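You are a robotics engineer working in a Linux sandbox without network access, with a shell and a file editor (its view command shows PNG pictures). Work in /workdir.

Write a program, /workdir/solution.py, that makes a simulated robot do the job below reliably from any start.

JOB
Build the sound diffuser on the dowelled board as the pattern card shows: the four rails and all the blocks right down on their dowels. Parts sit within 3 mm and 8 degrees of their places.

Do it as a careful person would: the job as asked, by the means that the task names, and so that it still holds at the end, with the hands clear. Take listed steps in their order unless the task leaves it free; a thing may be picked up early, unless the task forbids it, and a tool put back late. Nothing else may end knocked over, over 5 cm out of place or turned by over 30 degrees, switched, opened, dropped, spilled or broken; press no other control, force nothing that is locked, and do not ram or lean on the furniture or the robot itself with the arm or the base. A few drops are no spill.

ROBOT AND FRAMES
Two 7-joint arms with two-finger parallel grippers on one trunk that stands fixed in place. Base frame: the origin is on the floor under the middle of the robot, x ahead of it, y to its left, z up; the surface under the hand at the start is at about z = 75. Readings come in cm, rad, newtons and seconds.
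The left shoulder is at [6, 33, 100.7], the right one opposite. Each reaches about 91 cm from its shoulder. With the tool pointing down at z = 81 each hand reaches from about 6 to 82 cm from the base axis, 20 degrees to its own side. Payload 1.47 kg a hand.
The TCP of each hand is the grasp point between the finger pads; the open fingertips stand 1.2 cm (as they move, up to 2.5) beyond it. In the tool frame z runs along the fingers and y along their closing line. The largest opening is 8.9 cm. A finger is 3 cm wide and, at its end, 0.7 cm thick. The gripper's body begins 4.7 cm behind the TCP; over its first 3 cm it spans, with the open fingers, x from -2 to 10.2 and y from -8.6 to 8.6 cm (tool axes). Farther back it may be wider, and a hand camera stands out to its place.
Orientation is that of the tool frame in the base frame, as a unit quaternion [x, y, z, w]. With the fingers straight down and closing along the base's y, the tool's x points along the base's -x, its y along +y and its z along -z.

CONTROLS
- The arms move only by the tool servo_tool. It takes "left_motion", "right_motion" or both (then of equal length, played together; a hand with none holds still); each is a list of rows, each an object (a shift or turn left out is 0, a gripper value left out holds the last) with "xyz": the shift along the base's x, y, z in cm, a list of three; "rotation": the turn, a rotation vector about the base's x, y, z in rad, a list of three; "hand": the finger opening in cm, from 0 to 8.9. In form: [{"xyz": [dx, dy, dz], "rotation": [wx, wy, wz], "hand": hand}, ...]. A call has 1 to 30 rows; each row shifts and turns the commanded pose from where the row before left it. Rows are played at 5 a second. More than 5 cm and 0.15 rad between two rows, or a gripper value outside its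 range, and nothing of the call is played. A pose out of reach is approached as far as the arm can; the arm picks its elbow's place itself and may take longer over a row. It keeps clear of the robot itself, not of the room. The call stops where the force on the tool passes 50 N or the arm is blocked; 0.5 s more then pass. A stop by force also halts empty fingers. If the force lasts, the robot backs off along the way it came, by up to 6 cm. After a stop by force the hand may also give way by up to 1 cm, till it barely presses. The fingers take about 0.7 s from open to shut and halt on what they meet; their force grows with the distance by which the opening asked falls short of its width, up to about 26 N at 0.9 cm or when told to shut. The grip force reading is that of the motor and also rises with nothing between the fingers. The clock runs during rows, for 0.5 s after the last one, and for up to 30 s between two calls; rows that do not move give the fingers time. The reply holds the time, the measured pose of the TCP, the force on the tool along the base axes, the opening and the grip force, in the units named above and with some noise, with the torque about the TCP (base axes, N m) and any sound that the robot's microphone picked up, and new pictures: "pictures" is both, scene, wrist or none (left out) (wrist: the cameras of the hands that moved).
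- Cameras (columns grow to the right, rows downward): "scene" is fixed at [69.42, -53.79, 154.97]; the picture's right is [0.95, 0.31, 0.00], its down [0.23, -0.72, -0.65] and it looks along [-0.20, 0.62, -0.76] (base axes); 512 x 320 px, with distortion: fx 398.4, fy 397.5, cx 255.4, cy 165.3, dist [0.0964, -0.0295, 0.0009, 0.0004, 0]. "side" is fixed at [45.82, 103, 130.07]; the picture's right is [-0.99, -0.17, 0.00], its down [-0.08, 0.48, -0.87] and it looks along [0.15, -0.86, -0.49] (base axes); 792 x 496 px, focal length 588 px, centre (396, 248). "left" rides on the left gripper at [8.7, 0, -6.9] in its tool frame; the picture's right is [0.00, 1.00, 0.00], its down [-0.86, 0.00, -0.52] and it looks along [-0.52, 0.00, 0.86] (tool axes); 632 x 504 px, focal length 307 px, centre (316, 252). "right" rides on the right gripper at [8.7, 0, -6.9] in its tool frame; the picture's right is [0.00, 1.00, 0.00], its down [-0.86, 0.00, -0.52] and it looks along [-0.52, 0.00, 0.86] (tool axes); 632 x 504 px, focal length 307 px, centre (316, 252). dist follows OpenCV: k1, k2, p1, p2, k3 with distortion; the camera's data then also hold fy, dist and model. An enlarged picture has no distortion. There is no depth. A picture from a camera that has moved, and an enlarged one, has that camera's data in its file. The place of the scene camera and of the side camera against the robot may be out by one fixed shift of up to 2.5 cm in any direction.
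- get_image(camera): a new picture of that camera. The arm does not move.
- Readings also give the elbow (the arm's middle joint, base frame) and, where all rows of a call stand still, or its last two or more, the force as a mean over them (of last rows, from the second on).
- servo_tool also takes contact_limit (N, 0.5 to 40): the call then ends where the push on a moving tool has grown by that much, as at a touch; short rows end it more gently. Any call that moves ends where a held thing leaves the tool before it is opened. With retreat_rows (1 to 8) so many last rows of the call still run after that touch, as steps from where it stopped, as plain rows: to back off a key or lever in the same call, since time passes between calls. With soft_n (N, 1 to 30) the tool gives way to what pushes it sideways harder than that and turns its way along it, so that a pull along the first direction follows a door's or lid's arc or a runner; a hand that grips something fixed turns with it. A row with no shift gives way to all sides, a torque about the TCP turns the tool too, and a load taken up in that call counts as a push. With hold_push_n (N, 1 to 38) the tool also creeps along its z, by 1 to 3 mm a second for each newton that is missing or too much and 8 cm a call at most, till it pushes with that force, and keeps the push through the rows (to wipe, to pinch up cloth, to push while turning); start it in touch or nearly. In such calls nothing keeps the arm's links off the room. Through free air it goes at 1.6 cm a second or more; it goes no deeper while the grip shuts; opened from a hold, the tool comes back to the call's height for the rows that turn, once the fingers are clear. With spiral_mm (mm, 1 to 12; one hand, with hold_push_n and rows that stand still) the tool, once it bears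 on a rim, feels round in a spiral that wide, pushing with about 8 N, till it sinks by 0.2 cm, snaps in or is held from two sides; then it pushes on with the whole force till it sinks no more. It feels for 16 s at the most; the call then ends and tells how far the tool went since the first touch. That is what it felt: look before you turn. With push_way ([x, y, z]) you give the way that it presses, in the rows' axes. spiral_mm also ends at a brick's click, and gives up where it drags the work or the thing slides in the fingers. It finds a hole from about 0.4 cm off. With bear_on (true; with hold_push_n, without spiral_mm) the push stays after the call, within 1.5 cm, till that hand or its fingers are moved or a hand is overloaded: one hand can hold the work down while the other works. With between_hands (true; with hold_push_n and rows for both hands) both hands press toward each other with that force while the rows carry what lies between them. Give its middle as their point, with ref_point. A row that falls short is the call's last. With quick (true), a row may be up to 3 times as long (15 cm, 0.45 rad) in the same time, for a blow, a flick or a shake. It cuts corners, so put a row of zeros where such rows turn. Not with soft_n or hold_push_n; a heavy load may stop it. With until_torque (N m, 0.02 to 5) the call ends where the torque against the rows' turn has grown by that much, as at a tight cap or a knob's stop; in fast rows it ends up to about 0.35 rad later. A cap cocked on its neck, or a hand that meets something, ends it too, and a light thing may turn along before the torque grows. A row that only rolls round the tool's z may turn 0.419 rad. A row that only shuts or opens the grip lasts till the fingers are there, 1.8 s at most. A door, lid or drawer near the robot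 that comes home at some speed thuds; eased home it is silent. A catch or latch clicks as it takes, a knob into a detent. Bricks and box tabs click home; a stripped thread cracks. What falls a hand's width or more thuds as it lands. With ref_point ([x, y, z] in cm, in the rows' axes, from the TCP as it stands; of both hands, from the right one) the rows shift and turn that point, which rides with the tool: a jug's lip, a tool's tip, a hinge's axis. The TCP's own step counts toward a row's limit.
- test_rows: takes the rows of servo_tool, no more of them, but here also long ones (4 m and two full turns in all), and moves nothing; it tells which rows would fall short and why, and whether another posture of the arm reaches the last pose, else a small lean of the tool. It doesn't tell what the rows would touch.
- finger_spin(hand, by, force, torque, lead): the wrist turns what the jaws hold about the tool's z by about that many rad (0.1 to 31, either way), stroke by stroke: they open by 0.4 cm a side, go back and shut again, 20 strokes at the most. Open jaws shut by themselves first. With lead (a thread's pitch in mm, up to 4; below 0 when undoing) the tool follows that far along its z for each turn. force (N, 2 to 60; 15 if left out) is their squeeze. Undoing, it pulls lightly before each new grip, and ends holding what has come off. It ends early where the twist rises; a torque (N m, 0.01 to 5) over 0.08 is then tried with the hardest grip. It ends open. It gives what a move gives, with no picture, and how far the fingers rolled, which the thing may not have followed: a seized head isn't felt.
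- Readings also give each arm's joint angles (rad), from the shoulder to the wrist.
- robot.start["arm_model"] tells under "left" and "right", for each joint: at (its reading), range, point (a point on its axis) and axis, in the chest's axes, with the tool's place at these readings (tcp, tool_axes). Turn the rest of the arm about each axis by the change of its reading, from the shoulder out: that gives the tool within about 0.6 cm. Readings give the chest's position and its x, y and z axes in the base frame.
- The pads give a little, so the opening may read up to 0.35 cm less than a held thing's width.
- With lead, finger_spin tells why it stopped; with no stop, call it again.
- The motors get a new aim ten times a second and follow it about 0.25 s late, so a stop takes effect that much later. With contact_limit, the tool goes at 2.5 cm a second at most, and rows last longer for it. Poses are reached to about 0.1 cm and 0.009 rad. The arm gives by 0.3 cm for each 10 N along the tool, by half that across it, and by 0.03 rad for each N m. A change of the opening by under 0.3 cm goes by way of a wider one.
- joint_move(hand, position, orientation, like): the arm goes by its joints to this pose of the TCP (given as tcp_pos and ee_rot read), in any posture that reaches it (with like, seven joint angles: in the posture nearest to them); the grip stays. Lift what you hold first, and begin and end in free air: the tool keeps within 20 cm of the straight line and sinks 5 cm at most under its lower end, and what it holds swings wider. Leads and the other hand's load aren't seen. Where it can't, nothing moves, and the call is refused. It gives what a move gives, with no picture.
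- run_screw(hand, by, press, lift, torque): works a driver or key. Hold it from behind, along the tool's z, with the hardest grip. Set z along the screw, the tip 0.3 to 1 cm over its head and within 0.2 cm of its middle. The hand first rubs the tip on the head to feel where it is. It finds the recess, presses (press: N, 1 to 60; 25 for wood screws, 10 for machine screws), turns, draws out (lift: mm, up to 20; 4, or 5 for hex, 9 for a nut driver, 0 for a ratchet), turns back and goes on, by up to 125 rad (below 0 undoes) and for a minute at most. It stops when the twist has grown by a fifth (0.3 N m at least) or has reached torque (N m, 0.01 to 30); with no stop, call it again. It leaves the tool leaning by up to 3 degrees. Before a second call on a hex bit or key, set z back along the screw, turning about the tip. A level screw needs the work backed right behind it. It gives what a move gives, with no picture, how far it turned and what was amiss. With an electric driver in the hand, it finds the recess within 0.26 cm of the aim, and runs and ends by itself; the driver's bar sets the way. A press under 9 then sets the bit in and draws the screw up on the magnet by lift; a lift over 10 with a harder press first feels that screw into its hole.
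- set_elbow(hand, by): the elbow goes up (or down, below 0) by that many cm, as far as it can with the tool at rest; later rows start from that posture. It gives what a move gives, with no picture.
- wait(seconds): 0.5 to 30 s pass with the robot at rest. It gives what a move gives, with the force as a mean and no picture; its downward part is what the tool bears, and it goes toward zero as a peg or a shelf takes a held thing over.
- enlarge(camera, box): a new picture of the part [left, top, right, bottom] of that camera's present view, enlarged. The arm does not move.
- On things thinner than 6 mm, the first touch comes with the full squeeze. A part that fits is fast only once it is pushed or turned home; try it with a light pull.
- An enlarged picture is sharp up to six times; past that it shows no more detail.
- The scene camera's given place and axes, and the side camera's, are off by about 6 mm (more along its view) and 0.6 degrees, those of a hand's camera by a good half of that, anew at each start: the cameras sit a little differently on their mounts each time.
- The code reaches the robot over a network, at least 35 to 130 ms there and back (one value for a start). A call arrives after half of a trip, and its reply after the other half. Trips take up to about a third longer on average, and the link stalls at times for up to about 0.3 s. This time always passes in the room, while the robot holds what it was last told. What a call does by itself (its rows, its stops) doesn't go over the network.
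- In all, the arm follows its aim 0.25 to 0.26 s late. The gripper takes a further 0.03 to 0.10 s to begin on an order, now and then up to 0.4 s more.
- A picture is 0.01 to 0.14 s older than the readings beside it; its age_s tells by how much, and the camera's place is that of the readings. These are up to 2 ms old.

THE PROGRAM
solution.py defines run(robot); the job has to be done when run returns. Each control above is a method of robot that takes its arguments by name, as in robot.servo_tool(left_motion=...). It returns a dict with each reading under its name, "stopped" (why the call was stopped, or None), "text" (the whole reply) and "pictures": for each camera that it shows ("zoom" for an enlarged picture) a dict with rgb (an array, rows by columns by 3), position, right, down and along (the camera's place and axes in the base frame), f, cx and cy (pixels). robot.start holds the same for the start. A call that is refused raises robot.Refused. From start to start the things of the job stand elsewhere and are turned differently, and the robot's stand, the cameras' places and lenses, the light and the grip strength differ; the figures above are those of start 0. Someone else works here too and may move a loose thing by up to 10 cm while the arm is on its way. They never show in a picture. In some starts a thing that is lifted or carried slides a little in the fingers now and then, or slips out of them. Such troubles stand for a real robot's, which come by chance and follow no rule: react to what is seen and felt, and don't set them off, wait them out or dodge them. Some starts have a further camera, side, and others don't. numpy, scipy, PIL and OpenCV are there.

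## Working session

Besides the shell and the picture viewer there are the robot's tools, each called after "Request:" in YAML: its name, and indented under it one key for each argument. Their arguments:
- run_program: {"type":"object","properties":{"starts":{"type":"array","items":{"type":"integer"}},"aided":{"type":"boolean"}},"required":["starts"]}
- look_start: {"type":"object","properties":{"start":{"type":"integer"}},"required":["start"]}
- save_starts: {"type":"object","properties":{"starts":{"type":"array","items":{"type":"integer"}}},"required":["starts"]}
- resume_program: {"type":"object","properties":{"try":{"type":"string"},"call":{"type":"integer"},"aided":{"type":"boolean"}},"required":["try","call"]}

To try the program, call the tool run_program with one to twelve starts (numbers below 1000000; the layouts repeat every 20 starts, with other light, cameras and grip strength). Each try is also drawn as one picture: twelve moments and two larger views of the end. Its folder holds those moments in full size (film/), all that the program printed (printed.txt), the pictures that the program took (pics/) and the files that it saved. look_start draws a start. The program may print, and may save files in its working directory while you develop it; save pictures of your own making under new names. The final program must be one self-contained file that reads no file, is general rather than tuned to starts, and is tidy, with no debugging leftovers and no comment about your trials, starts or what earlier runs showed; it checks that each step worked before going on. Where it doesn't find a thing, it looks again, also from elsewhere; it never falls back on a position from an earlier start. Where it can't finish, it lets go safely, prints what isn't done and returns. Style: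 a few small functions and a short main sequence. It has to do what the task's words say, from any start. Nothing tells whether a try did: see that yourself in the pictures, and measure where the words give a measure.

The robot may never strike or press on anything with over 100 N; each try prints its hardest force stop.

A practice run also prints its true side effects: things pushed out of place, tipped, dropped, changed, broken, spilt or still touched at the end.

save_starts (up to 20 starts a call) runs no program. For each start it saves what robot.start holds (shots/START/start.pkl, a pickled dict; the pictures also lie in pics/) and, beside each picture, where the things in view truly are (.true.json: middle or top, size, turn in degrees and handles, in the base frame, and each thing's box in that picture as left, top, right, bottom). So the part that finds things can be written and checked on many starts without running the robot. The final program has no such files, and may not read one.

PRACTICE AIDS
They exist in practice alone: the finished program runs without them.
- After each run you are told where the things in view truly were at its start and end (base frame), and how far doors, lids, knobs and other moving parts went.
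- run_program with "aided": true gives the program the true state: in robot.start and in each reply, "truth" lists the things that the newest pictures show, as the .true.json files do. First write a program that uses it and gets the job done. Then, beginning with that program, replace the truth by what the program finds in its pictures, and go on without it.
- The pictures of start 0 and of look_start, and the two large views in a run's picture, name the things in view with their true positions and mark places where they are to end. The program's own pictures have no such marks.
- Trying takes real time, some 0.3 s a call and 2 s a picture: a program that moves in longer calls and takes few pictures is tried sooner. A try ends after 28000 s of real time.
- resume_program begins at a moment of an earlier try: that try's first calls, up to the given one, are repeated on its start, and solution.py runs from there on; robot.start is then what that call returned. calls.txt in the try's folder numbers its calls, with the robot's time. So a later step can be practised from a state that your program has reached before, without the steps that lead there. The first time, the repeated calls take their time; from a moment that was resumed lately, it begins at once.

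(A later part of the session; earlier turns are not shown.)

```bash
cd /workdir && cat src/c_hand.py; cat dev/debug.py; cat dev/common.py; cat dev/show.py; cat dev/brief.sh; cat build.py
```

```text
# ---------------------------------------------------------------- moving

OPEN = 8.9
SHOULDER, ARM_LENGTH, HAND_LENGTH, WRIST_OFFSET = (6, 33, 100.7), 63.0, 24.7, 7.6


class Hand:
    """One arm with its gripper and camera. `load` is the part it holds and `grip` its own pose in that part."""

    def __init__(self, robot, side):
        self.robot, self.side, self.sign = robot, side, 1 if side == "left" else -1
        self.shoulder = np.array(SHOULDER) * (1, self.sign, 1)
        self.mount, self.load, self.grip, self.parked = np.eye(4), None, None, False
        self.read(robot.start)
        self.aim = self.pose

    def read(self, reply):
        self.pose = frame(reply[f"{self.side}_tcp_pos"])
        self.pose[:3, :3] = Rotation.from_quat(reply[f"{self.side}_ee_rot"]).as_matrix() * (-1, 1, -1)
        self.opening = reply[f"{self.side}_opening"]
        self.force = np.array(reply[f"{self.side}_force"])
        self.torque = np.array(reply[f"{self.side}_wrist_torque"])
        self.wrist = np.degrees(reply[f"{self.side}_joint angles"][6])
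        if self.load:
            self.load.pose = self.pose @ inverse(self.grip)

    def look(self):
        picture = self.robot.get_image(camera=self.side)["pictures"][self.side]
        return View(picture, self, self.pose, self.opening)

    def bearing(self, pose):
        x, y = pose[:2, 3] - self.shoulder[:2]
        return np.degrees(np.arctan2(y, x))

    def wrist_for(self, pose):
        """About where the last joint stands at that pose."""
        return wrap(self.sign * (heading(pose) - self.bearing(pose)) - 180)

    def stretch(self, pose):
        x, y, z = apply(inverse(pose), self.shoulder)
        return np.hypot(np.hypot(x, y) - WRIST_OFFSET, z - HAND_LENGTH)

    def reaches(self, pose):
        return self.stretch(pose) <= ARM_LENGTH and abs(self.wrist_for(pose)) < 152

    def play(self, rows, **options):
        """Plays the rows and tells whether they were cut short."""
        for first in range(0, len(rows), 30):
            reply = self.robot.servo_tool(**{f"{self.side}_motion": rows[first:first + 30]}, **options)
            self.read(reply)
            if reply["stopped"]:
                return True
        return False

    def check_load(self):
        if self.load and self.opening < SIZES[self.load.kind][1] - 0.6:
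            lost, self.load = self.load, None
            raise Trouble(f"a {lost.kind} part slipped out of the fingers", lost.centre)

    def move(self, target, turn=None, opening=None, step=4.0, **options):
        """Goes straight to the target and tells whether it touched something on the way."""
        start, shift = self.aim, target[:3, 3] - self.aim[:3, 3]
        turn = wrap(heading(target) - heading(start)) if turn is None else turn
        leans = [rotation_of(frame(yaw=-heading(pose)) @ pose).as_rotvec() for pose in (start, target)]
        angle = np.hypot(np.radians(turn), np.linalg.norm(leans[1] - leans[0]))
        count = int(max(np.linalg.norm(shift) / step, angle / 0.14)) + 1
        way = [rotation_of(frame(yaw=heading(start) + part * turn)) *
               Rotation.from_rotvec(leans[0] + part * (leans[1] - leans[0])) for part in np.linspace(0, 1, count + 1)]
        rows = [{"xyz": (shift / count).tolist(), "rotation": (after * before.inv()).as_rotvec().tolist()}
                for before, after in zip(way, way[1:])]
        if opening is not None:
            rows[0]["hand"] = float(opening)
        stopped = self.play(rows + [{"xyz": [0, 0, 0]}], **options)
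        self.aim = (self.pose if stopped and angle > 0.01 else target).copy()
        self.aim[:3, 3] = self.pose[:3, 3] if stopped else (self.pose + target)[:3, 3] / 2
        self.check_load()
        return stopped

    def go(self, target, **options):
        """Goes to the target through free air."""
        if self.move(target, **options):
            raise Trouble("the hand met something on its way", self.pose[:3, 3])
        error = inverse(target) @ self.pose
        if np.linalg.norm(error[:3, 3]) > 0.8 or rotation_of(error).magnitude() > 0.05:
            raise Trouble("the arm did not get where it should", target[:3, 3])

    def swing(self, target, **options):
        """Goes to the target, turning the way round that the wrist allows."""
        rough = self.sign * (self.wrist_for(target) - self.wrist) + self.bearing(target) - self.bearing(self.aim)
        self.go(target, turn=rough + wrap(heading(target) - heading(self.aim) - rough), **options)

    def set_fingers(self, opening):
        self.play([{"hand": float(opening)}, {"xyz": [0, 0, 0]}])


# ================================================================ development hooks
import pickle as _pk, time as _tm, traceback as _tb, functools as _ft
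_LOG=open('log.txt','w'); _T0=_tm.time(); _S={'t':0,'n':0,'truth':None,'job':None}; _V=[]
np.set_printoptions(suppress=True,linewidth=250,precision=2)
def _log(*a): print(f"[{_S['n']} t={_S['t']:.0f} r={_tm.time()-_T0:.0f}]",*a,file=_LOG,flush=True)
def _p(M): return f"{M[:3,3].round(2)} {Rotation.from_matrix(M[:3,:3]).as_euler('ZYX',degrees=True).round(1)}"
def _d(a):
    if isinstance(a,Hand): return a.side
    if isinstance(a,Part): return f"{a.kind}@{_p(a.pose)}"
    if isinstance(a,Slot): return f"slot {a.kind} {a.pose[:2,3].round(1)}"
    if isinstance(a,np.ndarray) and a.shape==(4,4): return _p(a)
    if isinstance(a,(list,tuple,set)): return '('+', '.join(map(_d,a))+')' if len(a)<5 else f'[{len(a)}]'
    if isinstance(a,np.ndarray) and a.ndim==2: return ''
    if isinstance(a,float): return f'{a:.2f}'
    if isinstance(a,(View,Job,Box)): return type(a).__name__
    return str(a)
def _trace(cls,name,after=None):
    f=getattr(cls,name)
    def g(self,*a,**k):
        _log('>',name,*map(_d,a),k or '')
        r=f(self,*a,**k)
        if after: _log('<',name,after(self,r,*a))
        return r
    setattr(cls,name,g)
class _Robot:
    def __init__(s,r): s.r=r; s.start=r.start; s.Refused=r.Refused
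    def __getattr__(s,name):
        f=getattr(s.r,name)
        def g(**k):
            r=f(**k); _S['n']+=1; _S['t']=r.get('time',_S['t'])
            if r.get('truth'): _S['truth']=r['truth']
            if r.get('stopped'): _log('   STOP',r['stopped'].replace('the force on the tool changed by as much as was asked; the commanded pose now lies on the row\'s line, as far along as the tool got','touch'))
            for key in r:
                if 'sound' in key or 'reach' in key: _log('   NOTE',key,r[key])
            return r
        return g
_move=Hand.move
def _mv(self,target,*a,**k):
    try: return _move(self,target,*a,**k)
    finally:
        e=self.pose@inverse(target)
        _log('  move',self.side[0],_p(target),'err',(self.pose[:3,3]-target[:3,3]).round(2),np.degrees(rotation_of(e).as_rotvec()).round(2),'F',self.force,self.torque,'o',self.opening,'q7',round(self.wrist),round(self.wrist_for(target)),'st',round(self.stretch(target)),k.get('contact_limit',''))
Hand.move=_mv
_look=Hand.look
def _lk(self):
    v=_look(self); j=_S['job']; v.n=_S['n']
    _V.append(dict(n=v.n,side=self.side,pose=self.pose,opening=self.opening,mount=self.mount,given=v.given,truth=_S['truth'],
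        board=j.board and (j.board.pose,[(s.kind,s.filled) for s in j.board.slots]),card=j.card and j.card.pose,loose=[(p.kind,p.pose) for p in j.loose],load=self.load and (self.load.kind,self.grip)))
    _log('  look',self.side); return v
Hand.look=_lk
_fit=fit
def fit(body,views,*a,**k):
    p=body.pose; q=_fit(body,views,*a,**k)
    if len(views)==1 and (isinstance(body,Board) or q<.5 or 'spans' in k): _log('   fit',body.kind,f'{q:.2f}',_p(body.pose),'moved',_p(inverse(p)@body.pose))
    return q
_sl=Job.see_load
def _see(self,hand,view):
    g=hand.grip; q=_sl(self,hand,view)
    _log('   load',f'{q:.2f}','in hand',_p(inverse(hand.grip)),'was',_p(inverse(g))); return q
Job.see_load=_see
_trace(Job,'lower',lambda s,r,pose,e:f'{r} high {s.builder.pose[2,3]-pose[2,3]:.2f} entry {e}')
for _n in 'pick set_down move_aside seat recover look_around release'.split(): _trace(Job,_n)
_trace(Job,'calibrate',lambda s,r,h,*a:_p(h.mount)+' board '+_p(s.board.pose))
_trace(Job,'take_stock',lambda s,r,*a:' '.join(f'{p.kind}{p.centre[:2].round(1)}' for p in s.loose)+str([s.missing(k) for k in SIZES]))
_trace(Job,'find_pattern',lambda s,r:''.join(x.kind[0] for x in s.board.slots))
_init=Job.__init__
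def _in(self,robot): _S['job']=self; _init(self,robot)
Job.__init__=_in
_ti=Trouble.__init__
def _tr(self,*a): _log('!!! TROUBLE',*a); Exception.__init__(self,*a)
Trouble.__init__=_tr
_run=run
def run(robot):
    try: _run(_Robot(robot))
    except Exception: _log(_tb.format_exc()); print(_tb.format_exc()[-600:])
    finally:
        _log('end'); _pk.dump(_V,open('views.pkl','wb')); _LOG.close()
import sys,pickle,glob,time,json
import numpy as np,cv2
np.set_printoptions(suppress=True,linewidth=200,precision=3)
for f in sorted(glob.glob('/workdir/src/*.py')): exec(compile(open(f).read(),f,'exec'))
class Cam:
    def __init__(s): s.mount=np.eye(4);s.tint=np.zeros(3)
def toolpose(r,h):
    T=frame(r[h+'_tcp_pos']);T[:3,:3]=Rotation.from_quat(r[h+'_ee_rot']).as_matrix();return T@np.diag([-1,1,-1,1])
def load(run):
    L=pickle.load(open(run+'/log.pkl','rb'));C={'left':Cam(),'right':Cam()};V=[]
    for tag,cam,box,p,r,truth in L:
        if cam not in C: continue
        v=View(p,C[cam],toolpose(r,cam),r[cam+'_opening']);v.tag=tag;v.name=cam;v.truth=truth;v.rgb=p['rgb'];V.append(v)
    return C,V
def truth_of(s):
    T={}
    for f in glob.glob(f'/workdir/shots/{s%20}/pics/*.true.json'):
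        for t in json.load(open(f))['things']: T[(t['name'],tuple(t['centre']))]=t
    return list(T.values())
def draw(v,bodies,others=(),scale=1,gamma=.7):
    im=(255*(np.clip(v.image,0,255)/255)**gamma).astype('u1')
    if scale!=1: im=cv2.resize(im,None,fx=scale,fy=scale,interpolation=cv2.INTER_CUBIC)
    for b in bodies:
        P,T=b.contour(v)
        s=v.sees(P,[x for o in {b,*others,*bodies} for x in o.boxes()])
        for q in v.project(P[s]): cv2.circle(im,tuple(np.round(((q+.5)*scale-.5)*16).astype(int)),12,(0,255,0),-1,cv2.LINE_AA,4)
    return im
def save(ims,cols,name='pics/a.png'):
    ims=list(ims)
    while len(ims)%cols: ims.append(ims[0]*0)
    cv2.imwrite('/workdir/'+name,np.vstack([np.hstack(ims[i:i+cols]) for i in range(0,len(ims),cols)])[...,::-1])
def mstr(M): return f"{M[:3,3].round(3)} {np.degrees(Rotation.from_matrix(M[:3,:3]).as_rotvec()).round(2)}"
def views(run):
    """recorded views of a run: dict n -> View with .job-like state"""
    out={}
    F=[f for f in glob.glob(f'/workdir/runs/{run}/pics/*.png') if not f.split('/')[-1].startswith('000')]
    F.sort(key=lambda f:int(f.split('/')[-1].split('_')[0]))
    for d,f in zip(pickle.load(open(f'/workdir/runs/{run}/views.pkl','rb')),F):
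        out[d['n']]=(d,f)
    return out
def getview(rec):
    d,f=rec
    g=d['given'];c=Cam();c.mount=d['mount']
    rgb=cv2.imread(f)[...,::-1]
    v=View(dict(position=g[:3,3],right=g[:3,0],down=g[:3,1],along=g[:3,2],f=306.9,cx=316,cy=252,rgb=rgb),c,d['pose'],d['opening'])
    v.d=d;v.rgb=rgb;v.board=None;v.hand=d['pose']
    if d['board']:
        v.board=Board(d['board'][0]);k=[x[0] for x in d['board'][1][4:]];v.board.lay_out([k[i:i+4] for i in range(0,16,4)])
        for s,x in zip(v.board.slots,d['board'][1]): s.filled=x[1]
    v.loose=[Part(*x) for x in d['loose']]
    v.load=d['load'] and Part(d['load'][0],d['pose']@inverse(d['load'][1]))
    v.things=[x for x in [v.board,*v.loose,v.load] if x]
    return v
exec(open('/workdir/dev/common.py').read())
R=views(sys.argv[1]);ims=[]
for n in sys.argv[2:]:
    v=getview(R[int(n)]);im=draw(v,v.things,scale=1.5 if len(sys.argv)<5 else 1)
    cv2.putText(im,n,(5,20),0,.7,(255,255,0),2);ims.append(im)
save(ims,min(len(ims),2 if len(ims)<5 else 3))
grep -v "  move \|look left\|look right\|STOP stopped in row .*touch$\|> release\|> lower\|> take_stock\|> calibrate\|> find_pattern" runs/$1/log.txt | sed 's/  */ /g; s/ r=[0-9]*//' | cut -c1-${2:-150}
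import glob,sys
s='\n'.join(open(f).read().rstrip('\n')+'\n' for f in sorted(glob.glob('/workdir/src/*.py')))
if 'final' not in sys.argv: s+=open('/workdir/dev/debug.py').read()
compile(s,'solution.py','exec')
open('/workdir/solution.py','w').write(s);print(s.count('\n'),'lines')
```

```bash
cd /workdir && cat src/d_job.py
```

```text
# ---------------------------------------------------------------- planning

IN_HAND = np.array([0.5, 0.15, 0.5, 0.01, 0.12, 0.01])


def standing(kind, x=0.0, y=0.0, yaw=0.0):
    return Part(kind, frame((x, y, TABLE + SIZES[kind][2] / 2), yaw))


def width_for(kind):
    """The opening at which the fingers pass a part."""
    return SIZES[kind][1] + (1.1 if kind == "rail" else 1.4)


def turns(kind):
    """The turns after which a part looks the same."""
    return [frame(yaw=yaw) for yaw in range(0, 360, 180 if kind == "rail" else 90)]


def grips(kind, leans=(0,)):
    """Hand poses in a part's frame, in groups of equals, the better ones first."""
    top = SIZES[kind][2] / 2
    if kind == "rail":
        return [frame((shift, 0, top - 0.7), 0, lean) @ frame((0, 0, 1.2)) for lean in leans for shift in (0, -2, 2, -4)]
    return [frame((0, 0, top - depth), 0, lean) @ frame((0, 0, 1.2)) for lean in leans for depth in (2.2, 0.9)]


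def in_the_way(pose, kind, things, margin):
    """The things that the gripper would touch when it comes down to that pose, to hold such a part."""
    boxes = gripper_boxes(pose, width_for(kind)) + gripper_boxes(pose, SIZES[kind][1])[1:6:4]
    points = np.vstack([box.underside() for box in boxes])
    return {thing for thing in things for box in thing.boxes() if box.distance(points).min() < margin}


class Job:
    """What is known of the table, and the steps of the job."""

    def __init__(self, robot):
        self.builder, self.helper = Hand(robot, "left"), Hand(robot, "right")
        self.board, self.card, self.room, self.loose = None, None, None, []

    def things(self, but=None):
        return [thing for thing in (self.board, self.card, *self.loose) if thing and thing is not but]

    def open_slots(self, kind):
        return [slot for slot in self.board.slots if slot.kind == kind and not slot.filled]

    def missing(self, kind):
        in_hand = [hand.load for hand in (self.builder, self.helper) if hand.load]
        return len(self.open_slots(kind)) - sum(part.kind == kind for part in self.loose + in_hand)

    def above(self, pose, load=None, grip=None):
        """The pose raised till the fingers, and the load in that grip, are above everything."""
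        tops = [box.corners()[:, 2].max() for thing in self.things() for box in thing.boxes()]
        lowest = Part(load.kind, pose @ inverse(grip)).corners()[:, 2].min() if load else pose[2, 3] - 3
        return raised(pose, max(max([TABLE + SIZES["brown"][2], *tops]) + 1.5 - lowest, 0))

    # ---- going places

    def travel(self, hand, target, opening=None):
        """Takes the hand over everything to a pose above the target, with the other hand out of the way."""
        other = self.helper if hand is self.builder else self.builder
        if not other.parked:
            self.park(other)
        self.fly(hand, target, opening)

    def fly(self, hand, target, opening=None):
        hand.parked = False
        clear = self.above(hand.aim, hand.load, hand.grip)
        if clear[2, 3] > hand.aim[2, 3] + 0.5:
            hand.go(clear)
        hand.swing(self.above(target, hand.load, hand.grip), opening=opening)

    def park(self, hand):
        self.fly(hand, frame((28, 50 * hand.sign, 108), 90 * hand.sign))
        hand.parked = True

    def view_from(self, hand, x, y, z, yaw, pitch=0):
        pose = frame((x, y, z), yaw, pitch)
        while hand.stretch(pose) > ARM_LENGTH:
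            pose[:2, 3] += unit(hand.shoulder[:2] - pose[:2, 3])
        while not hand.reaches(pose):
            pose = pose @ frame(yaw=-5 * hand.sign * np.sign(hand.wrist_for(pose)))
        self.travel(hand, pose, None if hand.load else OPEN)
        return hand.look()

    # ---- finding things

    def find_board(self):
        board = self.board or Board(frame((0, 0, TABLE + BOARD_SIZE[2] / 2)))
        yaw, (x, y) = heading(board.pose), board.centre[:2] if self.board else (48, 19)
        for dx, dy in (0, 0), (8, -12), (-8, 12), (8, 12), (-8, -12), (0, -30):
            view = self.view_from(self.builder, x + dx - 6, y + dy, 106, 180, 16)
            area = (x + dx - 20, x + dx + 20, y + dy - 25, y + dy + 25)
            for _, board.pose in search(board, [view], area, np.arange(yaw - 45, yaw + 45, 3), 3):
                if fit(board, [view], self.loose) > 0.55:
                    self.board = board
                    return view
        raise Trouble("the board was not found")

    def find_pattern(self):
        x, y = self.board.centre[:2]
        for dx, dy, *rest in (11, 6, 103, 180, 31), (9, 10, 106, 90), (1, 0, 106, 10), (14, -6, 105, 180, 31):
            reading = read_card(self.view_from(self.builder, x + dx, y + dy, *rest), self.board)
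            if reading:
                self.board.lay_out(reading[0])
                self.card = reading[1]
                return
        raise Trouble("the card could not be read")

    def calibrate(self, hand, views, moves):
        if fit_mount(hand, self.board, views, self.loose, moves) < 0.55:
            raise Trouble("the pictures of the board do not agree")

    def scan(self, hand, shift=0):
        """Pictures of the table on the hand's own side of the board."""
        x, y = self.board.centre[:2]
        return [self.view_from(hand, x + dx + shift, y + hand.sign * (dy + shift), 108, hand.sign * yaw)
                for dx, dy, yaw in ((-6, 42, 270), (6, 24, 270), (6, 32, 90), (-6, 18, 90))]

    def survey(self):
        """Finds the board, the pattern and the parts, and measures how the cameras sit on the hands."""
        views = [self.find_board()]
        self.builder, self.helper = sorted((self.builder, self.helper), key=lambda hand: hand.stretch(self.board.pose))
        x, y = self.board.centre[:2]
        views += [self.view_from(self.builder, x + dx, y + dy, z, yaw)
                  for dx, dy, z, yaw in ((0, -2, 101, 90), (0, 5, 96, 180), (5, 1, 103, 270))]
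        self.calibrate(self.builder, [view for view in views if view.camera is self.builder], ON_TABLE)
        self.find_pattern()
        views += self.scan(self.builder)
        far_side = self.scan(self.helper)
        self.calibrate(self.helper, far_side, ON_TABLE[:0])
        self.take_stock(views + far_side)
        self.room = Delaunay([corner[:2] for thing in (self.board, *self.loose) for corner in thing.corners()])

    def take_stock(self, views):
        """Forgets the loose parts that are not where they were, and searches for the missing ones."""
        self.loose = [part for part in self.loose if self.still_there(part, views)]
        x, y = self.board.centre[:2]
        found = []
        for kind in filter(self.missing, SIZES):
            yaws = range(-90, 90, 3) if kind == "rail" else range(-45, 45, 6)
            for _, pose in search(standing(kind), views, (x - 28, x + 36, y - 58, y + 58), yaws, 10):
                part = Part(kind, pose)
                found.append((fit(part, views, self.things()), part))
        for quality, part in sorted(found, key=lambda one: -one[0]):
            apart = all(thing.distance(part.underside() + (0, 0, 1)).min() > 0 for thing in self.things())
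            if quality > 0.5 and self.missing(part.kind) and apart and has_its_colour(part, views, self.things()):
                self.loose.append(part)

    def still_there(self, part, views):
        """Refits a part that the pictures show well; False where they show its place without it."""
        others, twin = self.things(but=part), Part(part.kind, part.pose)
        if match(twin, views, others)[1] < 30:
            return True
        quality = fit(twin, views, others)
        if quality > 0.55:
            part.pose = twin.pose
        return quality > 0.35

    def look_around(self, spot):
        hand = min((self.builder, self.helper), key=lambda hand: np.linalg.norm(spot[:2] - hand.shoulder[:2]))
        self.take_stock([self.view_from(hand, spot[0] + dx, spot[1] + dy, 108, yaw, pitch)
                         for dx, dy, yaw, pitch in ((0, -4, 90, 0), (-6, 0, 180, 16), (0, 4, 270, 0))])

    # ---- choosing grips and places

    def holds(self, hand, part, grip):
        """The hand's ways to take the part in such a grip: what is in the way, and its pose in the part."""
        for turn in turns(part.kind):
            pose = part.pose @ turn @ grip
            if hand.reaches(pose) and hand.reaches(self.above(pose, part, turn @ grip)):
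                yield in_the_way(pose, part.kind, self.things(but=part), 0.3), turn @ grip

    def seats(self, part, grip):
        """The builder's ways to seat the part, best with the camera over the board: what is in the way, slot, turn."""
        ways = []
        for slot, turn in itertools.product(self.open_slots(part.kind), turns(part.kind)):
            pose = self.board.pose @ slot.pose @ turn @ grip
            if self.builder.reaches(pose) and self.builder.reaches(self.above(pose, part, grip)):
                outward = pose[:3, 0] @ (pose[:3, 3] - self.board.centre)
                ways.append((-outward, in_the_way(pose, part.kind, self.things(but=part), 0.15), slot, turn))
        return [way[1:] for way in sorted(ways, key=lambda way: (len(way[1]), way[0]))]

    def easiest(self, plans):
        """The first of the plans with the fewest things in its way, all of them loose."""
        return min((plan for plan in plans if plan[0] <= set(self.loose)), key=lambda plan: len(plan[0]), default=None)

    def free_spot(self, hand, part, grip):
        """A roomy place among the parts, in reach of this hand and of the builder."""
        x, y = self.board.centre[:2]
        spots = np.array(list(itertools.product(np.arange(x - 20, x + 9, 1.5), np.arange(y - 45, y + 45, 1.5), [TABLE + 1])))
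        spots = spots[self.room.find_simplex(spots[:, :2]) >= 0]
        room = np.min([thing.distance(spots) for thing in self.things(but=part)], 0)
        order = np.argsort(0.03 * np.linalg.norm(spots - self.board.centre, axis=1) - np.minimum(room, 9))
        for spot, turn in itertools.product(spots[order], (0, 45, -45)):
            placed = standing(part.kind, *spot[:2], heading(part.pose) + turn)
            pose = placed.pose @ grip
            if (np.linalg.norm(spot[:2] - part.centre[:2]) > 5 and hand.reaches(pose)
                    and self.builder.stretch(self.above(placed.pose @ grips(part.kind)[-1], part, grips(part.kind)[-1])) < ARM_LENGTH - 2
                    and min(thing.distance(placed.underside() + (0, 0, 1)).min() for thing in self.things(but=part)) > 1
                    and not in_the_way(pose, part.kind, self.things(but=part), 0.5)):
                return placed
        raise Trouble("there is no room to set a part down")

    # ---- handling

    def pick(self, hand, part, grip):
        """Checks the part from above, grips it and lifts it clear."""
        self.travel(hand, raised(part.pose @ grip, 9), OPEN)
        view = hand.look()
        found = fit(part, [view], self.things(), spans=(0.9, 0.9, 0.12)) > 0.45
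        if not found or not all([self.still_there(other, [view]) for other in self.loose if other is not part]):
            raise Trouble("a part is not where it was", part.centre)
        pose = part.pose @ grip
        if in_the_way(pose, part.kind, self.things(but=part), 0.1):
            raise Trouble("something is in the way of the fingers", part.centre)
        hand.go(raised(pose, 4.5), opening=width_for(part.kind), contact_limit=6)
        hand.go(pose, contact_limit=6)
        hand.set_fingers(0)
        if abs(hand.opening - SIZES[part.kind][1]) > 0.4:
            raise Trouble("the fingers missed the part", part.centre)
        self.loose.remove(part)
        hand.load, hand.grip = part, self.as_gripped(part, hand)
        hand.go(self.above(hand.aim, part, hand.grip))

    @staticmethod
    def as_gripped(part, hand):
        """The hand's pose in the part, once the pads have centred and squared it."""
        local = inverse(hand.pose) @ part.pose
        side = local[:3, abs(local[1, :3]).argmax()]
        square = twist(np.r_[0, 0, 0, np.cross(side * np.sign(side[1]), (0, 1, 0))])
        local[:3, :3], local[1, 3] = square[:3, :3] @ local[:3, :3], 0
        return inverse(local)

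    def see_load(self, hand, view):
        """Measures how the load lies in the fingers."""
        part, axes = hand.load, hand.grip[:3, :3].T
        moves = np.block([[axes, np.zeros((3, 3))], [np.cross(hand.grip[:3, 3], axes), axes]])
        sweep(part, [view], self.things(), moves[::2], IN_HAND[::2] * 2)
        quality = refine(part, [view], self.things(), moves, IN_HAND)
        hand.grip = inverse(part.pose) @ hand.pose
        return quality

    def release(self, hand):
        part, hand.load = hand.load, None
        hand.set_fingers(width_for(part.kind))
        hand.go(self.above(raised(hand.aim, 6)))

    def set_down(self, hand, placed):
        """Stands the load on the table."""
        part = hand.load
        self.travel(hand, placed.pose @ hand.grip)
        self.see_load(hand, hand.look())
        pose = placed.pose @ hand.grip
        hand.go(raised(pose, 1), contact_limit=6)
        hand.move(raised(pose, -0.6), step=0.2, contact_limit=4)
        part.pose = standing(part.kind, *part.centre[:2], heading(part.pose)).pose
        self.loose.append(part)
        self.release(hand)

    def move_aside(self, part, tried=()):
        """Moves the part, or first what is in the way of that, to a free spot near the board."""
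        plan = self.easiest((blockers, hand, hold) for grip in grips(part.kind, (0, 20, 35, 50))
                            for hand in (self.builder, self.helper) for blockers, hold in self.holds(hand, part, grip)
                            if not blockers & set(tried))
        if not plan:
            raise Trouble(f"no hand gets at a {part.kind} part", part.centre)
        blockers, hand, grip = plan
        if blockers:
            return self.move_aside(max(blockers, key=lambda other: other.centre[2]), (*tried, part))
        self.pick(hand, part, grip)
        self.set_down(hand, self.free_spot(hand, part, hand.grip))

    def entry(self, slot):
        """How far above its seat a part first comes among its neighbours or onto its dowels."""
        foot = self.board.part_in(slot).underside()
        return max([DOWEL_HEIGHT] + [2 * part.half[2] for part in self.board.boxes()[1:] if part.distance(foot).min() < 1])

    def line_up(self, slot, turn):
        """Holds the load just over its place, measures it and the board, and gives the hand's pose at the seat."""
        hand = self.builder
        hand.go(raised(self.board.pose @ slot.pose @ turn @ hand.grip, self.entry(slot) + 1.3), contact_limit=6)
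        view = hand.look()
        if fit(self.board, [view], [*self.loose, hand.load], spans=(0.6, 0.6, 0.04)) < 0.4:
            raise Trouble("the board is not where it was")
        if self.see_load(hand, view) < 0.3:
            raise Trouble("the part is not seen in the fingers")
        return self.board.pose @ slot.pose @ turn @ hand.grip

    def lower(self, pose, entry):
        """Lowers the load gently, keeping its foot in line, and tells whether it came right down."""
        hand = self.builder
        foot = apply(inverse(hand.grip), (0, 0, -hand.load.half[2]))
        hand.go(raised(pose, entry + 0.8))
        for height in entry + 0.4, *np.linspace(entry + 0.4, -0.5, int(entry / 3) + 2)[1:]:
            target = raised(pose, height)
            target[:2, 3] += (pose - hand.pose)[:2, :3] @ foot
            if hand.move(target, step=0.25, contact_limit=5):
                break
        return hand.pose[2, 3] < pose[2, 3] + 0.4

    def seat(self, slot, turn):
        """Puts the load onto its dowels, and lets go once it is right down."""
        hand = self.builder
        self.travel(hand, self.board.pose @ slot.pose @ turn @ hand.grip)
        for _ in range(4):
            pose = self.line_up(slot, turn)
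            if self.lower(pose, self.entry(slot)):
                slot.filled = True
                return self.release(hand)
            hand.move(raised(pose, self.entry(slot) + 1.3), step=1)
        raise Trouble(f"a {slot.kind} part does not go onto its dowels")

    def advance(self, kind):
        """Seats one part of that kind, or makes one ready for that."""
        hand = self.builder
        parts = sorted((part for part in self.loose if part.kind == kind), key=lambda part: -hand.stretch(part.pose))
        if not parts:
            raise Trouble(f"a {kind} part was not found")
        plans = []
        for grip in grips(kind):
            for there, *_ in self.seats(parts[0], grip)[:1]:
                plans += [(there | here, part, hold) for part in parts for here, hold in self.holds(hand, part, grip)]
        plan = self.easiest(plans)
        if not plan or plan[0]:
            return self.move_aside(max(plan[0], key=lambda other: other.centre[2]) if plan else parts[0])
        self.pick(hand, *plan[1:])
        self.seat(*self.seats(hand.load, hand.grip)[0][1:])

    def recover(self, spot=None):
        """Gets the hands empty and clear, and looks again."""
        for hand in self.builder, self.helper:
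            if hand.load:
                self.set_down(hand, self.free_spot(hand, hand.load, hand.grip))
            elif not hand.parked:
                hand.set_fingers(max(hand.opening, min(hand.opening + 1.4, 5.5)))
                hand.move(self.above(hand.aim))
        if spot is None:
            self.find_board()
        else:
            self.look_around(spot)
        if any(map(self.missing, SIZES)):
            self.take_stock(self.scan(self.builder, 3) + self.scan(self.helper, 3))

    def build(self):
        troubles = 0
        for kind in SIZES:
            while self.open_slots(kind):
                try:
                    self.advance(kind)
                except Trouble as trouble:
                    print(trouble.args[0])
                    troubles += 1
                    if troubles > 4:
                        raise
                    self.recover(*trouble.args[1:])


def run(robot):
    job = Job(robot)
    try:
        job.survey()
        job.build()
    except Trouble as trouble:
        print("Not done:", trouble.args[0])
    for hand in job.builder, job.helper:
        job.park(hand)
```

```bash
cd /workdir && ls runs runs/009_start0 && bash dev/brief.sh 009_start0 170 | head -230
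```

```text
runs:
002_start0
003_start0
003_start6
004_start0
005_start0
005_start10
005_start13
005_start15
005_start19
005_start2
005_start3
005_start5
006_start0
006_start13
007_start0
008_start0
009_start0
009_start13
009_start2
009_start3

runs/009_start0:
calls.txt
film
film.png
log.txt
pics
printed.txt
solution.py
views.pkl
[3 t=9] fit board 0.79 [55.72 18.26 75.9 ] [-6. 0. 0.] moved [ 0.13 -0.13 0. ] [0. 0. 0.]
[9 t=19] < calibrate [ 0.02 -0.33 0.38] [-0.1 0.5 -0.2] board [55.76 18.03 75.9 ] [-6. 0. 0.]
[11 t=23] < find_pattern rrrrctcotobcbcotobtb
[28 t=55] < calibrate [-0.55 -0.39 0.53] [ 0. -0.1 -0.5] board [55.76 18.03 75.9 ] [-6. 0. 0.]
[28 t=55] < take_stock orange[52. 44.1] rail[56.8 32.8] teal[58.1 44.5] cream[41.1 42. ] cream[50.7 56.8] brown[71.8 41.7] rail[55. 36.6] teal[64.8 42.2] brown[70.7 55.2]
[28 t=55] > pick left rail@[55.7 3.97 76.3 ] [-1.2 0. 0. ] [0. 0. 1.8] [0. 0. 0.] 
[31 t=87] fit rail 1.00 [55.65 3.94 76.3 ] [-1.2 0. 0. ] moved [-0.05 -0.03 0. ] [0. 0. 0.]
[35 t=97] > seat slot rail [-0.8 9.5] [0. 0. 0.] [0. 0. 0.] 
[38 t=107] fit board 0.99 [55.75 18.03 75.9 ] [-6. 0. 0.] moved [-0.02 -0. 0. ] [0. 0. 0.]
[38 t=107] load 0.84 in hand [ 0.07 -0.03 -1.88] [-0.2 -0.1 0. ] was [-0.03 -0. -1.84] [ 0. -0. -0.]
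[41 t=112] < lower True high -0.05 entry 1.7
[43 t=115] > pick left rail@[56.83 32.78 76.3 ] [-0.2 0. 0. ] [-2. 0. 1.8] [180. 0. 0.] 
[45 t=117] fit rail 1.00 [56.82 32.79 76.3 ] [-0.1 0. 0. ] moved [-0. 0. 0.] [0. 0. 0.]
[49 t=127] > seat slot rail [9.5 0.8] [0. 0. 0.] [180. 0. 0.] 
[52 t=134] fit board 0.97 [55.76 17.96 75.9 ] [-6. 0. 0.] moved [ 0.02 -0.07 0. ] [0. 0. 0.]
[52 t=134] load 0.86 in hand [-2.06 0. -1.87] [179.9 0.3 -0.1] was [-1.98 -0. -1.82] [-180. 0.1 -0. ]
[55 t=140] < lower False high 1.29 entry 2.6
[58 t=142] fit board 0.98 [55.76 17.96 75.9 ] [-6. 0. 0.] moved [0. 0.01 0. ] [-0.1 0. 0. ]
[58 t=142] load 0.82 in hand [-2.07 -0.01 -1.85] [179.8 0.4 -0.1] was [-2.06 0. -1.87] [179.9 0.3 -0.1]
[61 t=148] < lower True high -0.00 entry 2.6
[63 t=151] > pick left rail@[60.04 -2.05 76.3 ] [-7.5 0. 0. ] [ 4. -0. 1.8] [180. 0. 0.] 
[65 t=154] fit rail 0.99 [60.14 -2.01 76.3 ] [-7.5 0. 0. ] moved [0.09 0.05 0. ] [0. 0. 0.]
[69 t=165] > seat slot rail [-9.5 -0.8] [0. 0. 0.] [180. 0. 0.] 
[72 t=172] fit board 0.90 [55.65 18.03 75.9 ] [-6. 0. 0.] moved [-0.12 0.05 0. ] [-0. 0. 0.]
[72 t=172] load 0.88 in hand [ 4.05 -0.11 -1.88] [179.9 -0.1 -0.1] was [ 4.06 0. -1.83] [-180. -0.2 0. ]
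[75 t=177] < lower False high 1.21 entry 2.6
[78 t=180] fit board 0.90 [55.67 18.02 75.9 ] [-6. 0. 0.] moved [ 0.01 -0. 0. ] [0. 0. 0.]
[78 t=180] load 0.90 in hand [ 4.04 -0.09 -1.9 ] [179.9 -0.1 -0.1] was [ 4.05 -0.11 -1.88] [179.9 -0.1 -0.1]
[81 t=186] < lower True high -0.06 entry 2.6
[83 t=189] > move_aside teal@[58.19 44.44 80. ] [9.2 0. 0. ] 
[83 t=189] > pick left teal@[58.19 44.44 80. ] [9.2 0. 0. ] [0. 0. 4.] [180. 0. 0.] 
[85 t=192] fit teal 0.80 [58.05 44.51 80. ] [9.1 0. 0. ] moved [-0.12 0.09 0. ] [-0. 0. 0.]
[89 t=201] > set_down left teal@[38.67 31.52 80. ] [9.1 0. 0. ] 
[91 t=203] load 0.72 in hand [-0.2 -0.06 -4.04] [179.8 0.9 0.6] was [-0.05 -0. -4.04] [-180. -0.4 0. ]
[95 t=213] > pick left rail@[54.93 36.67 76.3 ] [-3.2 0. 0. ] [ 2. -0. 1.8] [180. 0. 0.] 
[97 t=216] fit rail 1.00 [54.99 36.66 76.3 ] [-3.2 0. 0. ] moved [0.06 0. 0. ] [-0. 0. 0.]
[101 t=227] > seat slot rail [ 0.8 -9.5] [0. 0. 0.] [0. 0. 0.] 
[104 t=234] fit board 0.88 [55.78 18.03 75.9 ] [-6. 0. 0.] moved [0.11 0.02 0. ] [0.1 0. 0. ]
[104 t=234] load 0.90 in hand [ 2. -0.03 -1.88] [179.9 -0.5 -0. ] was [ 2.03 0. -1.84] [180. -0.5 0. ]
[107 t=240] < lower True high -0.01 entry 2.6
[109 t=243] > pick left cream@[ 45.93 -17.19 77.5 ] [7.1 0. 0. ] [0. 0. 1.5] [0. 0. 0.] 
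[111 t=248] fit cream 1.00 [ 45.85 -17.24 77.5 ] [6.3 0. 0. ] moved [-0.09 -0.03 0. ] [-0.7 0. 0. ]
[115 t=258] > seat slot cream [-6.5 2.2] [0. 0. 0.] [180. 0. 0.] 
[118 t=267] fit board 0.73 [55.74 18.01 75.9 ] [-6.2 0. 0. ] moved [-0.04 -0.02 0. ] [-0.2 0. 0. ]
[118 t=267] load 0.85 in hand [ 0.1 -0.02 -1.55] [-0.3 -1.3 -0.3] was [-0.02 -0. -1.49] [ 0. 0.1 -0. ]
[121 t=272] < lower False high 1.49 entry 2.6
[124 t=275] fit board 0.79 [55.79 18.04 75.9 ] [-6.1 0. 0. ] moved [0.05 0.03 0. ] [0. 0. 0.]
[124 t=275] load 0.83 in hand [ 0.06 -0.04 -1.55] [-0.2 -1.2 -0.3] was [ 0.1 -0.02 -1.55] [-0.3 -1.3 -0.3]
[127 t=279] < lower False high 1.35 entry 2.6
[130 t=282] fit board 0.81 [55.75 18.02 75.9 ] [-6.1 0. 0. ] moved [-0.03 -0.02 0. ] [0. 0. 0.]
[130 t=282] load 0.83 in hand [ 0.07 -0.02 -1.56] [-0.2 -1.2 -0.3] was [ 0.06 -0.04 -1.55] [-0.2 -1.2 -0.3]
[133 t=287] < lower False high 1.34 entry 2.6
[136 t=289] fit board 0.81 [55.76 18.02 75.9 ] [-6.2 0. 0. ] moved [ 0. -0.01 0. ] [-0. 0. 0.]
[136 t=289] load 0.84 in hand [ 0.05 -0.05 -1.56] [-0.2 -1.2 -0.3] was [ 0.07 -0.02 -1.56] [-0.2 -1.2 -0.3]
[139 t=294] < lower False high 1.38 entry 2.6
[140 t=295] !!! TROUBLE a cream part does not go onto its dowels
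[140 t=295] > recover 
[140 t=295] > set_down left cream@[ 43.26 -16.48 77.5 ] [174. 0. 0.] 
[143 t=300] load 0.89 in hand [ 0.1 -0.06 -1.6 ] [-0.2 -1.3 -1. ] was [ 0.05 -0.05 -1.56] [-0.2 -1.2 -0.3]
[149 t=315] fit board 0.95 [55.75 18.06 75.9 ] [-6.1 0. 0. ] moved [-0.01 0.05 0. ] [0.1 0. 0. ]
[149 t=315] > pick left cream@[ 43.26 -16.52 77.5 ] [173.9 0. 0. ] [0. 0. 1.5] [0. 0. 0.] 
[151 t=320] fit cream 0.98 [ 43.32 -16.55 77.5 ] [174.5 0. 0. ] moved [-0.07 0.03 0. ] [0.6 0. 0. ]
[155 t=330] > seat slot cream [-6.5 2.2] [0. 0. 0.] [180. 0. 0.] 
[158 t=338] fit board 0.72 [55.76 18.01 75.9 ] [-6.2 0. 0. ] moved [ 0.02 -0.05 0. ] [-0.1 0. 0. ]
[158 t=338] load 0.88 in hand [ 0.06 -0.06 -1.59] [-0.6 -1. -0.7] was [ 0.03 0. -1.5 ] [ 0. 0.3 -0. ]
[161 t=342] < lower False high 1.46 entry 2.6
[164 t=344] fit board 0.70 [55.76 18.01 75.9 ] [-6.2 0. 0. ] moved [-0.01 -0.01 0. ] [0. 0. 0.]
[164 t=344] load 0.86 in hand [ 0.06 -0.04 -1.61] [-0.5 -1. -0.4] was [ 0.06 -0.06 -1.59] [-0.6 -1. -0.7]
[167 t=349] < lower False high 1.40 entry 2.6
[170 t=352] fit board 0.79 [55.75 18.02 75.9 ] [-6.1 0. 0. ] moved [-0. 0.01 0. ] [0.1 0. 0. ]
[170 t=352] load 0.86 in hand [ 0.06 -0.02 -1.58] [-0.5 -1. -0.4] was [ 0.06 -0.04 -1.61] [-0.5 -1. -0.4]
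[173 t=357] < lower False high 1.45 entry 2.6
[176 t=359] fit board 0.81 [55.75 18.02 75.9 ] [-6.1 0. 0. ] moved [-0.01 -0.01 0. ] [-0. 0. 0.]
[176 t=359] load 0.87 in hand [ 0.03 -0.02 -1.59] [-0.4 -1. -0.4] was [ 0.06 -0.02 -1.58] [-0.5 -1. -0.4]
[179 t=364] < lower False high 1.46 entry 2.6
[180 t=366] !!! TROUBLE a cream part does not go onto its dowels
[180 t=366] > recover 
[180 t=366] > set_down left cream@[ 43.25 -16.48 77.5 ] [174.1 0. 0. ] 
[183 t=370] load 0.85 in hand [ 0.06 -0.08 -1.56] [-0.2 1.1 -0.5] was [ 0.03 -0.02 -1.59] [-0.4 -1. -0.4]
[189 t=384] fit board 0.95 [55.74 18.04 75.9 ] [-6. 0. 0.] moved [-0.01 0.03 0. ] [0.1 0. 0. ]
[189 t=384] > pick left cream@[ 43.28 -16.5 77.5 ] [174.2 0. 0. ] [0. 0. 1.5] [0. 0. 0.] 
[191 t=388] fit cream 0.96 [ 43.29 -16.56 77.5 ] [174.6 0. 0. ] moved [-0.01 0.06 0. ] [0.4 0. 0. ]
[195 t=398] > seat slot cream [-2.2 6.5] [0. 0. 0.] [90. 0. 0.] 
[198 t=406] fit board 0.74 [55.69 17.98 75.9 ] [-6.1 0. 0. ] moved [-0.05 -0.07 0. ] [-0. 0. 0.]
[198 t=406] load 0.98 in hand [ 0.04 0.02 -1.52] [ 0.1 -1.2 -0. ] was [ 0.03 0. -1.48] [-0. 0.2 -0. ]
[201 t=412] < lower True high -0.02 entry 2.6
[203 t=415] > pick left cream@[50.81 56.78 77.5 ] [9.8 0. 0. ] [0. 0. 1.5] [180. 0. 0.] 
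[205 t=419] fit cream 0.84 [50.77 56.86 77.5 ] [8.3 0. 0. ] moved [-0.03 0.09 0. ] [-1.5 0. 0. ]
[209 t=429] > seat slot cream [-6.5 2.2] [0. 0. 0.] [0. 0. 0.] 
[212 t=435] fit board 0.88 [55.76 18.05 75.9 ] [-6.1 0. 0. ] moved [0.07 0.08 0. ] [-0. 0. 0.]
[212 t=435] load 0.80 in hand [ 0.1 -0.04 -1.57] [179.9 1. 0.4] was [ 0. -0. -1.52] [-180. -0.3 0. ]
[216 t=442] < lower False high 1.51 entry 5.0
[219 t=445] fit board 0.81 [55.78 18.03 75.9 ] [-6.1 0. 0. ] moved [ 0.02 -0.02 0. ] [-0. 0. 0.]
[219 t=445] load 0.79 in hand [ 0.05 -0.04 -1.57] [-180. 0.9 0.5] was [ 0.1 -0.04 -1.57] [179.9 1. 0.4]
[223 t=453] < lower False high 1.42 entry 5.0
[226 t=455] fit board 0.80 [55.78 18.02 75.9 ] [-6.2 0. 0. ] moved [-0. -0.01 0. ] [-0. 0. 0.]
[226 t=455] load 0.73 in hand [ 0.05 -0.01 -1.51] [-180. -1.2 0.6] was [ 0.05 -0.04 -1.57] [-180. 0.9 0.5]
[230 t=464] < lower True high 0.05 entry 5.0
[232 t=467] > pick left cream@[40.38 -0.31 77.5 ] [-21.6 0. 0. ] [0. 0. 1.5] [90. 0. 0.] 
[234 t=470] fit cream 1.00 [40.27 -0.33 77.5 ] [-22.3 0. 0. ] moved [-0.09 -0.06 0. ] [-0.6 0. 0. ]
[238 t=481] > seat slot cream [ 2.2 -2.2] [0. 0. 0.] [180. 0. 0.] 
[241 t=491] fit board 0.72 [55.69 18.11 75.9 ] [-6.2 0. 0. ] moved [-0.1 0.09 0. ] [-0. 0. 0.]
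[241 t=491] load 0.85 in hand [ 0. -0.08 -1.56] [-90.5 -0.1 1. ] was [-0.1 -0. -1.49] [-90. -0. -0.2]
[244 t=496] < lower False high 1.41 entry 1.7
[247 t=498] fit board 0.74 [55.66 18.12 75.9 ] [-6.2 0. 0. ] moved [-0.03 0.01 0. ] [0. 0. 0.]
[247 t=498] load 0.83 in hand [-0.02 -0.08 -1.58] [-90.4 0.2 0.9] was [ 0. -0.08 -1.56] [-90.5 -0.1 1. ]
[250 t=502] < lower False high 1.38 entry 1.7
[253 t=504] fit board 0.77 [55.66 18.12 75.9 ] [-6.2 0. 0. ] moved [-0. -0. 0.] [0. 0. 0.]
[253 t=504] load 0.85 in hand [-0.02 -0.08 -1.56] [-90.4 -0. 1. ] was [-0.02 -0.08 -1.58] [-90.4 0.2 0.9]
[256 t=508] < lower False high 1.40 entry 1.7
[259 t=510] fit board 0.82 [55.69 18.14 75.9 ] [-6.1 0. 0. ] moved [0.03 0.02 0. ] [0.1 0. 0. ]
[259 t=510] load 0.84 in hand [-0.05 -0.09 -1.55] [-90.3 0.2 1. ] was [-0.02 -0.08 -1.56] [-90.4 -0. 1. ]
[262 t=515] < lower False high 1.38 entry 1.7
[263 t=516] !!! TROUBLE a cream part does not go onto its dowels
[263 t=516] > recover 
[263 t=516] > set_down left cream@[38.69 1.64 77.5 ] [174. 0. 0.] 
[266 t=519] load 0.84 in hand [-0.04 -0.1 -1.59] [-91.1 -0.9 2. ] was [-0.05 -0.09 -1.55] [-90.3 0.2 1. ]
[272 t=533] fit board 0.96 [55.76 18.06 75.9 ] [-6. 0. 0.] moved [0.06 0.13 0. ] [0.1 0. 0. ]
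[272 t=533] > pick left cream@[38.78 1.59 77.5 ] [174.1 0. 0. ] [0. 0. 1.5] [0. 0. 0.] 
[274 t=537] fit cream 0.94 [38.87 1.58 77.5 ] [175.2 0. 0. ] moved [-0.09 -0. 0. ] [1.1 0. 0. ]
[278 t=547] > seat slot cream [ 2.2 -2.2] [0. 0. 0.] [-90. 0. 0.] 
[281 t=555] fit board 0.74 [55.65 18.13 75.9 ] [-6.2 0. 0. ] moved [-0.11 0.05 0. ] [-0.1 0. 0. ]
[281 t=555] load 0.60 in hand [ 0.03 -0.06 -1.61] [-0.7 2.6 -0.7] was [-0.07 0. -1.53] [-0. 0.6 -0. ]
[284 t=560] < lower True high 0.01 entry 1.7
[286 t=563] > pick left cream@[41.06 41.97 77.5 ] [-0.5 0. 0. ] [0. 0. 2.8] [90. 0. 0.] 
[288 t=568] fit cream 0.78 [41.01 41.8 77.5 ] [-0.4 0. 0. ] moved [-0.04 -0.17 0. ] [0.1 0. 0. ]
[292 t=578] > seat slot cream [-6.5 -6.5] [0. 0. 0.] [180. 0. 0.] 
[295 t=587] fit board 0.80 [55.65 18.13 75.9 ] [-6.2 0. 0. ] moved [0. 0. 0.] [-0. 0. 0.]
[295 t=587] load 0.80 in hand [ 0.25 -0.06 -3.4 ] [-90.5 0.3 -3. ] was [ 0.06 -0. -2.79] [-90. -0. -0.2]
[298 t=593] < lower True high -0.04 entry 2.6
[300 t=596] > pick left orange@[49.77 -7.95 78.75] [9. 0. 0.] [0. 0. 2.75] [0. 0. 0.] 
[303 t=604] fit orange 0.89 [49.68 -8.02 78.75] [8.5 0. 0. ] moved [-0.11 -0.05 0. ] [-0.5 0. 0. ]
[307 t=612] > seat slot orange [ 6.5 -6.5] [0. 0. 0.] [-90. 0. 0.] 
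[311 t=624] fit board 0.83 [55.66 18.12 75.9 ] [-6. 0. 0.] moved [ 0.01 -0.01 0. ] [0.2 0. 0. ]
[311 t=624] load 0.82 in hand [-0.01 -0.1 -2.8 ] [-0.3 0.5 -0.1] was [-0.04 0. -2.75] [ 0. 0.1 -0. ]
[315 t=631] < lower False high 1.42 entry 5.0
[318 t=634] fit board 0.83 [55.68 18.13 75.9 ] [-5.9 0. 0. ] moved [0.02 0.01 0. ] [0.1 0. 0. ]
[318 t=634] load 0.85 in hand [-0.04 -0.09 -2.77] [-0.7 -1.1 -0.1] was [-0.01 -0.1 -2.8 ] [-0.3 0.5 -0.1]
[322 t=642] < lower False high 1.50 entry 5.0
[325 t=644] fit board 0.80 [55.69 18.12 75.9 ] [-5.9 0. 0. ] moved [ 0.01 -0. 0. ] [-0. 0. 0.]
[325 t=644] load 0.83 in hand [-0.06 -0.09 -2.77] [-0.6 -1.2 -0.1] was [-0.04 -0.09 -2.77] [-0.7 -1.1 -0.1]
[329 t=652] < lower False high 1.47 entry 5.0
[332 t=655] fit board 0.83 [55.68 18.12 75.9 ] [-6. 0. 0.] moved [-0.01 -0. 0. ] [-0. 0. 0.]
[332 t=655] load 0.84 in hand [-0.06 -0.11 -2.79] [-0.6 -1.2 -0.1] was [-0.06 -0.09 -2.77] [-0.6 -1.2 -0.1]
[336 t=663] < lower False high 1.37 entry 5.0
[337 t=664] !!! TROUBLE a orange part does not go onto its dowels
[337 t=664] > recover 
[337 t=664] > set_down left orange@[47.68 -1.38 78.75] [-96.2 0. 0. ] 
[340 t=668] load 0.88 in hand [-0.06 -0.12 -2.81] [-1.1 -2. -0.6] was [-0.06 -0.11 -2.79] [-0.6 -1.2 -0.1]
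[346 t=681] fit board 0.92 [55.74 18.06 75.9 ] [-6.1 0. 0. ] moved [ 0.06 -0.06 0. ] [-0.1 0. 0. ]
[346 t=681] > pick left orange@[58.89 56.12 78.75] [27.6 0. 0. ] [0. 0. 2.75] [90. 0. 0.] 
[348 t=687] fit orange 0.97 [58.95 56.19 78.75] [26. 0. 0.] moved [0.08 0.03 0. ] [-1.6 0. 0. ]
[352 t=696] > seat slot orange [ 6.5 -6.5] [0. 0. 0.] [180. 0. 0.] 
[355 t=704] fit board 0.85 [55.7 18.11 75.9 ] [-5.9 0. 0. ] moved [-0.04 0.05 0. ] [0.1 0. 0. ]
[355 t=704] load 0.84 in hand [ 0.11 -0.06 -2.81] [-90. 0.2 1. ] was [ 0.01 0. -2.76] [-90. -0. -0.]
[359 t=711] < lower False high 1.42 entry 5.0
[362 t=714] fit board 0.83 [55.69 18.12 75.9 ] [-5.9 0. 0. ] moved [-0.01 0.01 0. ] [0. 0. 0.]
[362 t=714] load 0.83 in hand [ 0.11 -0.06 -2.86] [-89.6 0.3 1.1] was [ 0.11 -0.06 -2.81] [-90. 0.2 1. ]
[366 t=723] < lower True high -0.05 entry 5.0
[368 t=725] > pick left orange@[47.72 -1.35 78.75] [-96.2 0. 0. ] [0. 0. 2.75] [0. 0. 0.] 
[370 t=727] fit orange 1.00 [47.88 -1.27 78.75] [-95.5 0. 0. ] moved [-0.1 0.15 0. ] [0.7 0. 0. ]
[374 t=737] STOP stopped in row 5 (left hand): the held thing left the tool; the commanded pose is now the measured one
[374 t=737] !!! TROUBLE a orange part slipped out of the fingers [47.99 -1.2 92.85]
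[376 t=744] end
```

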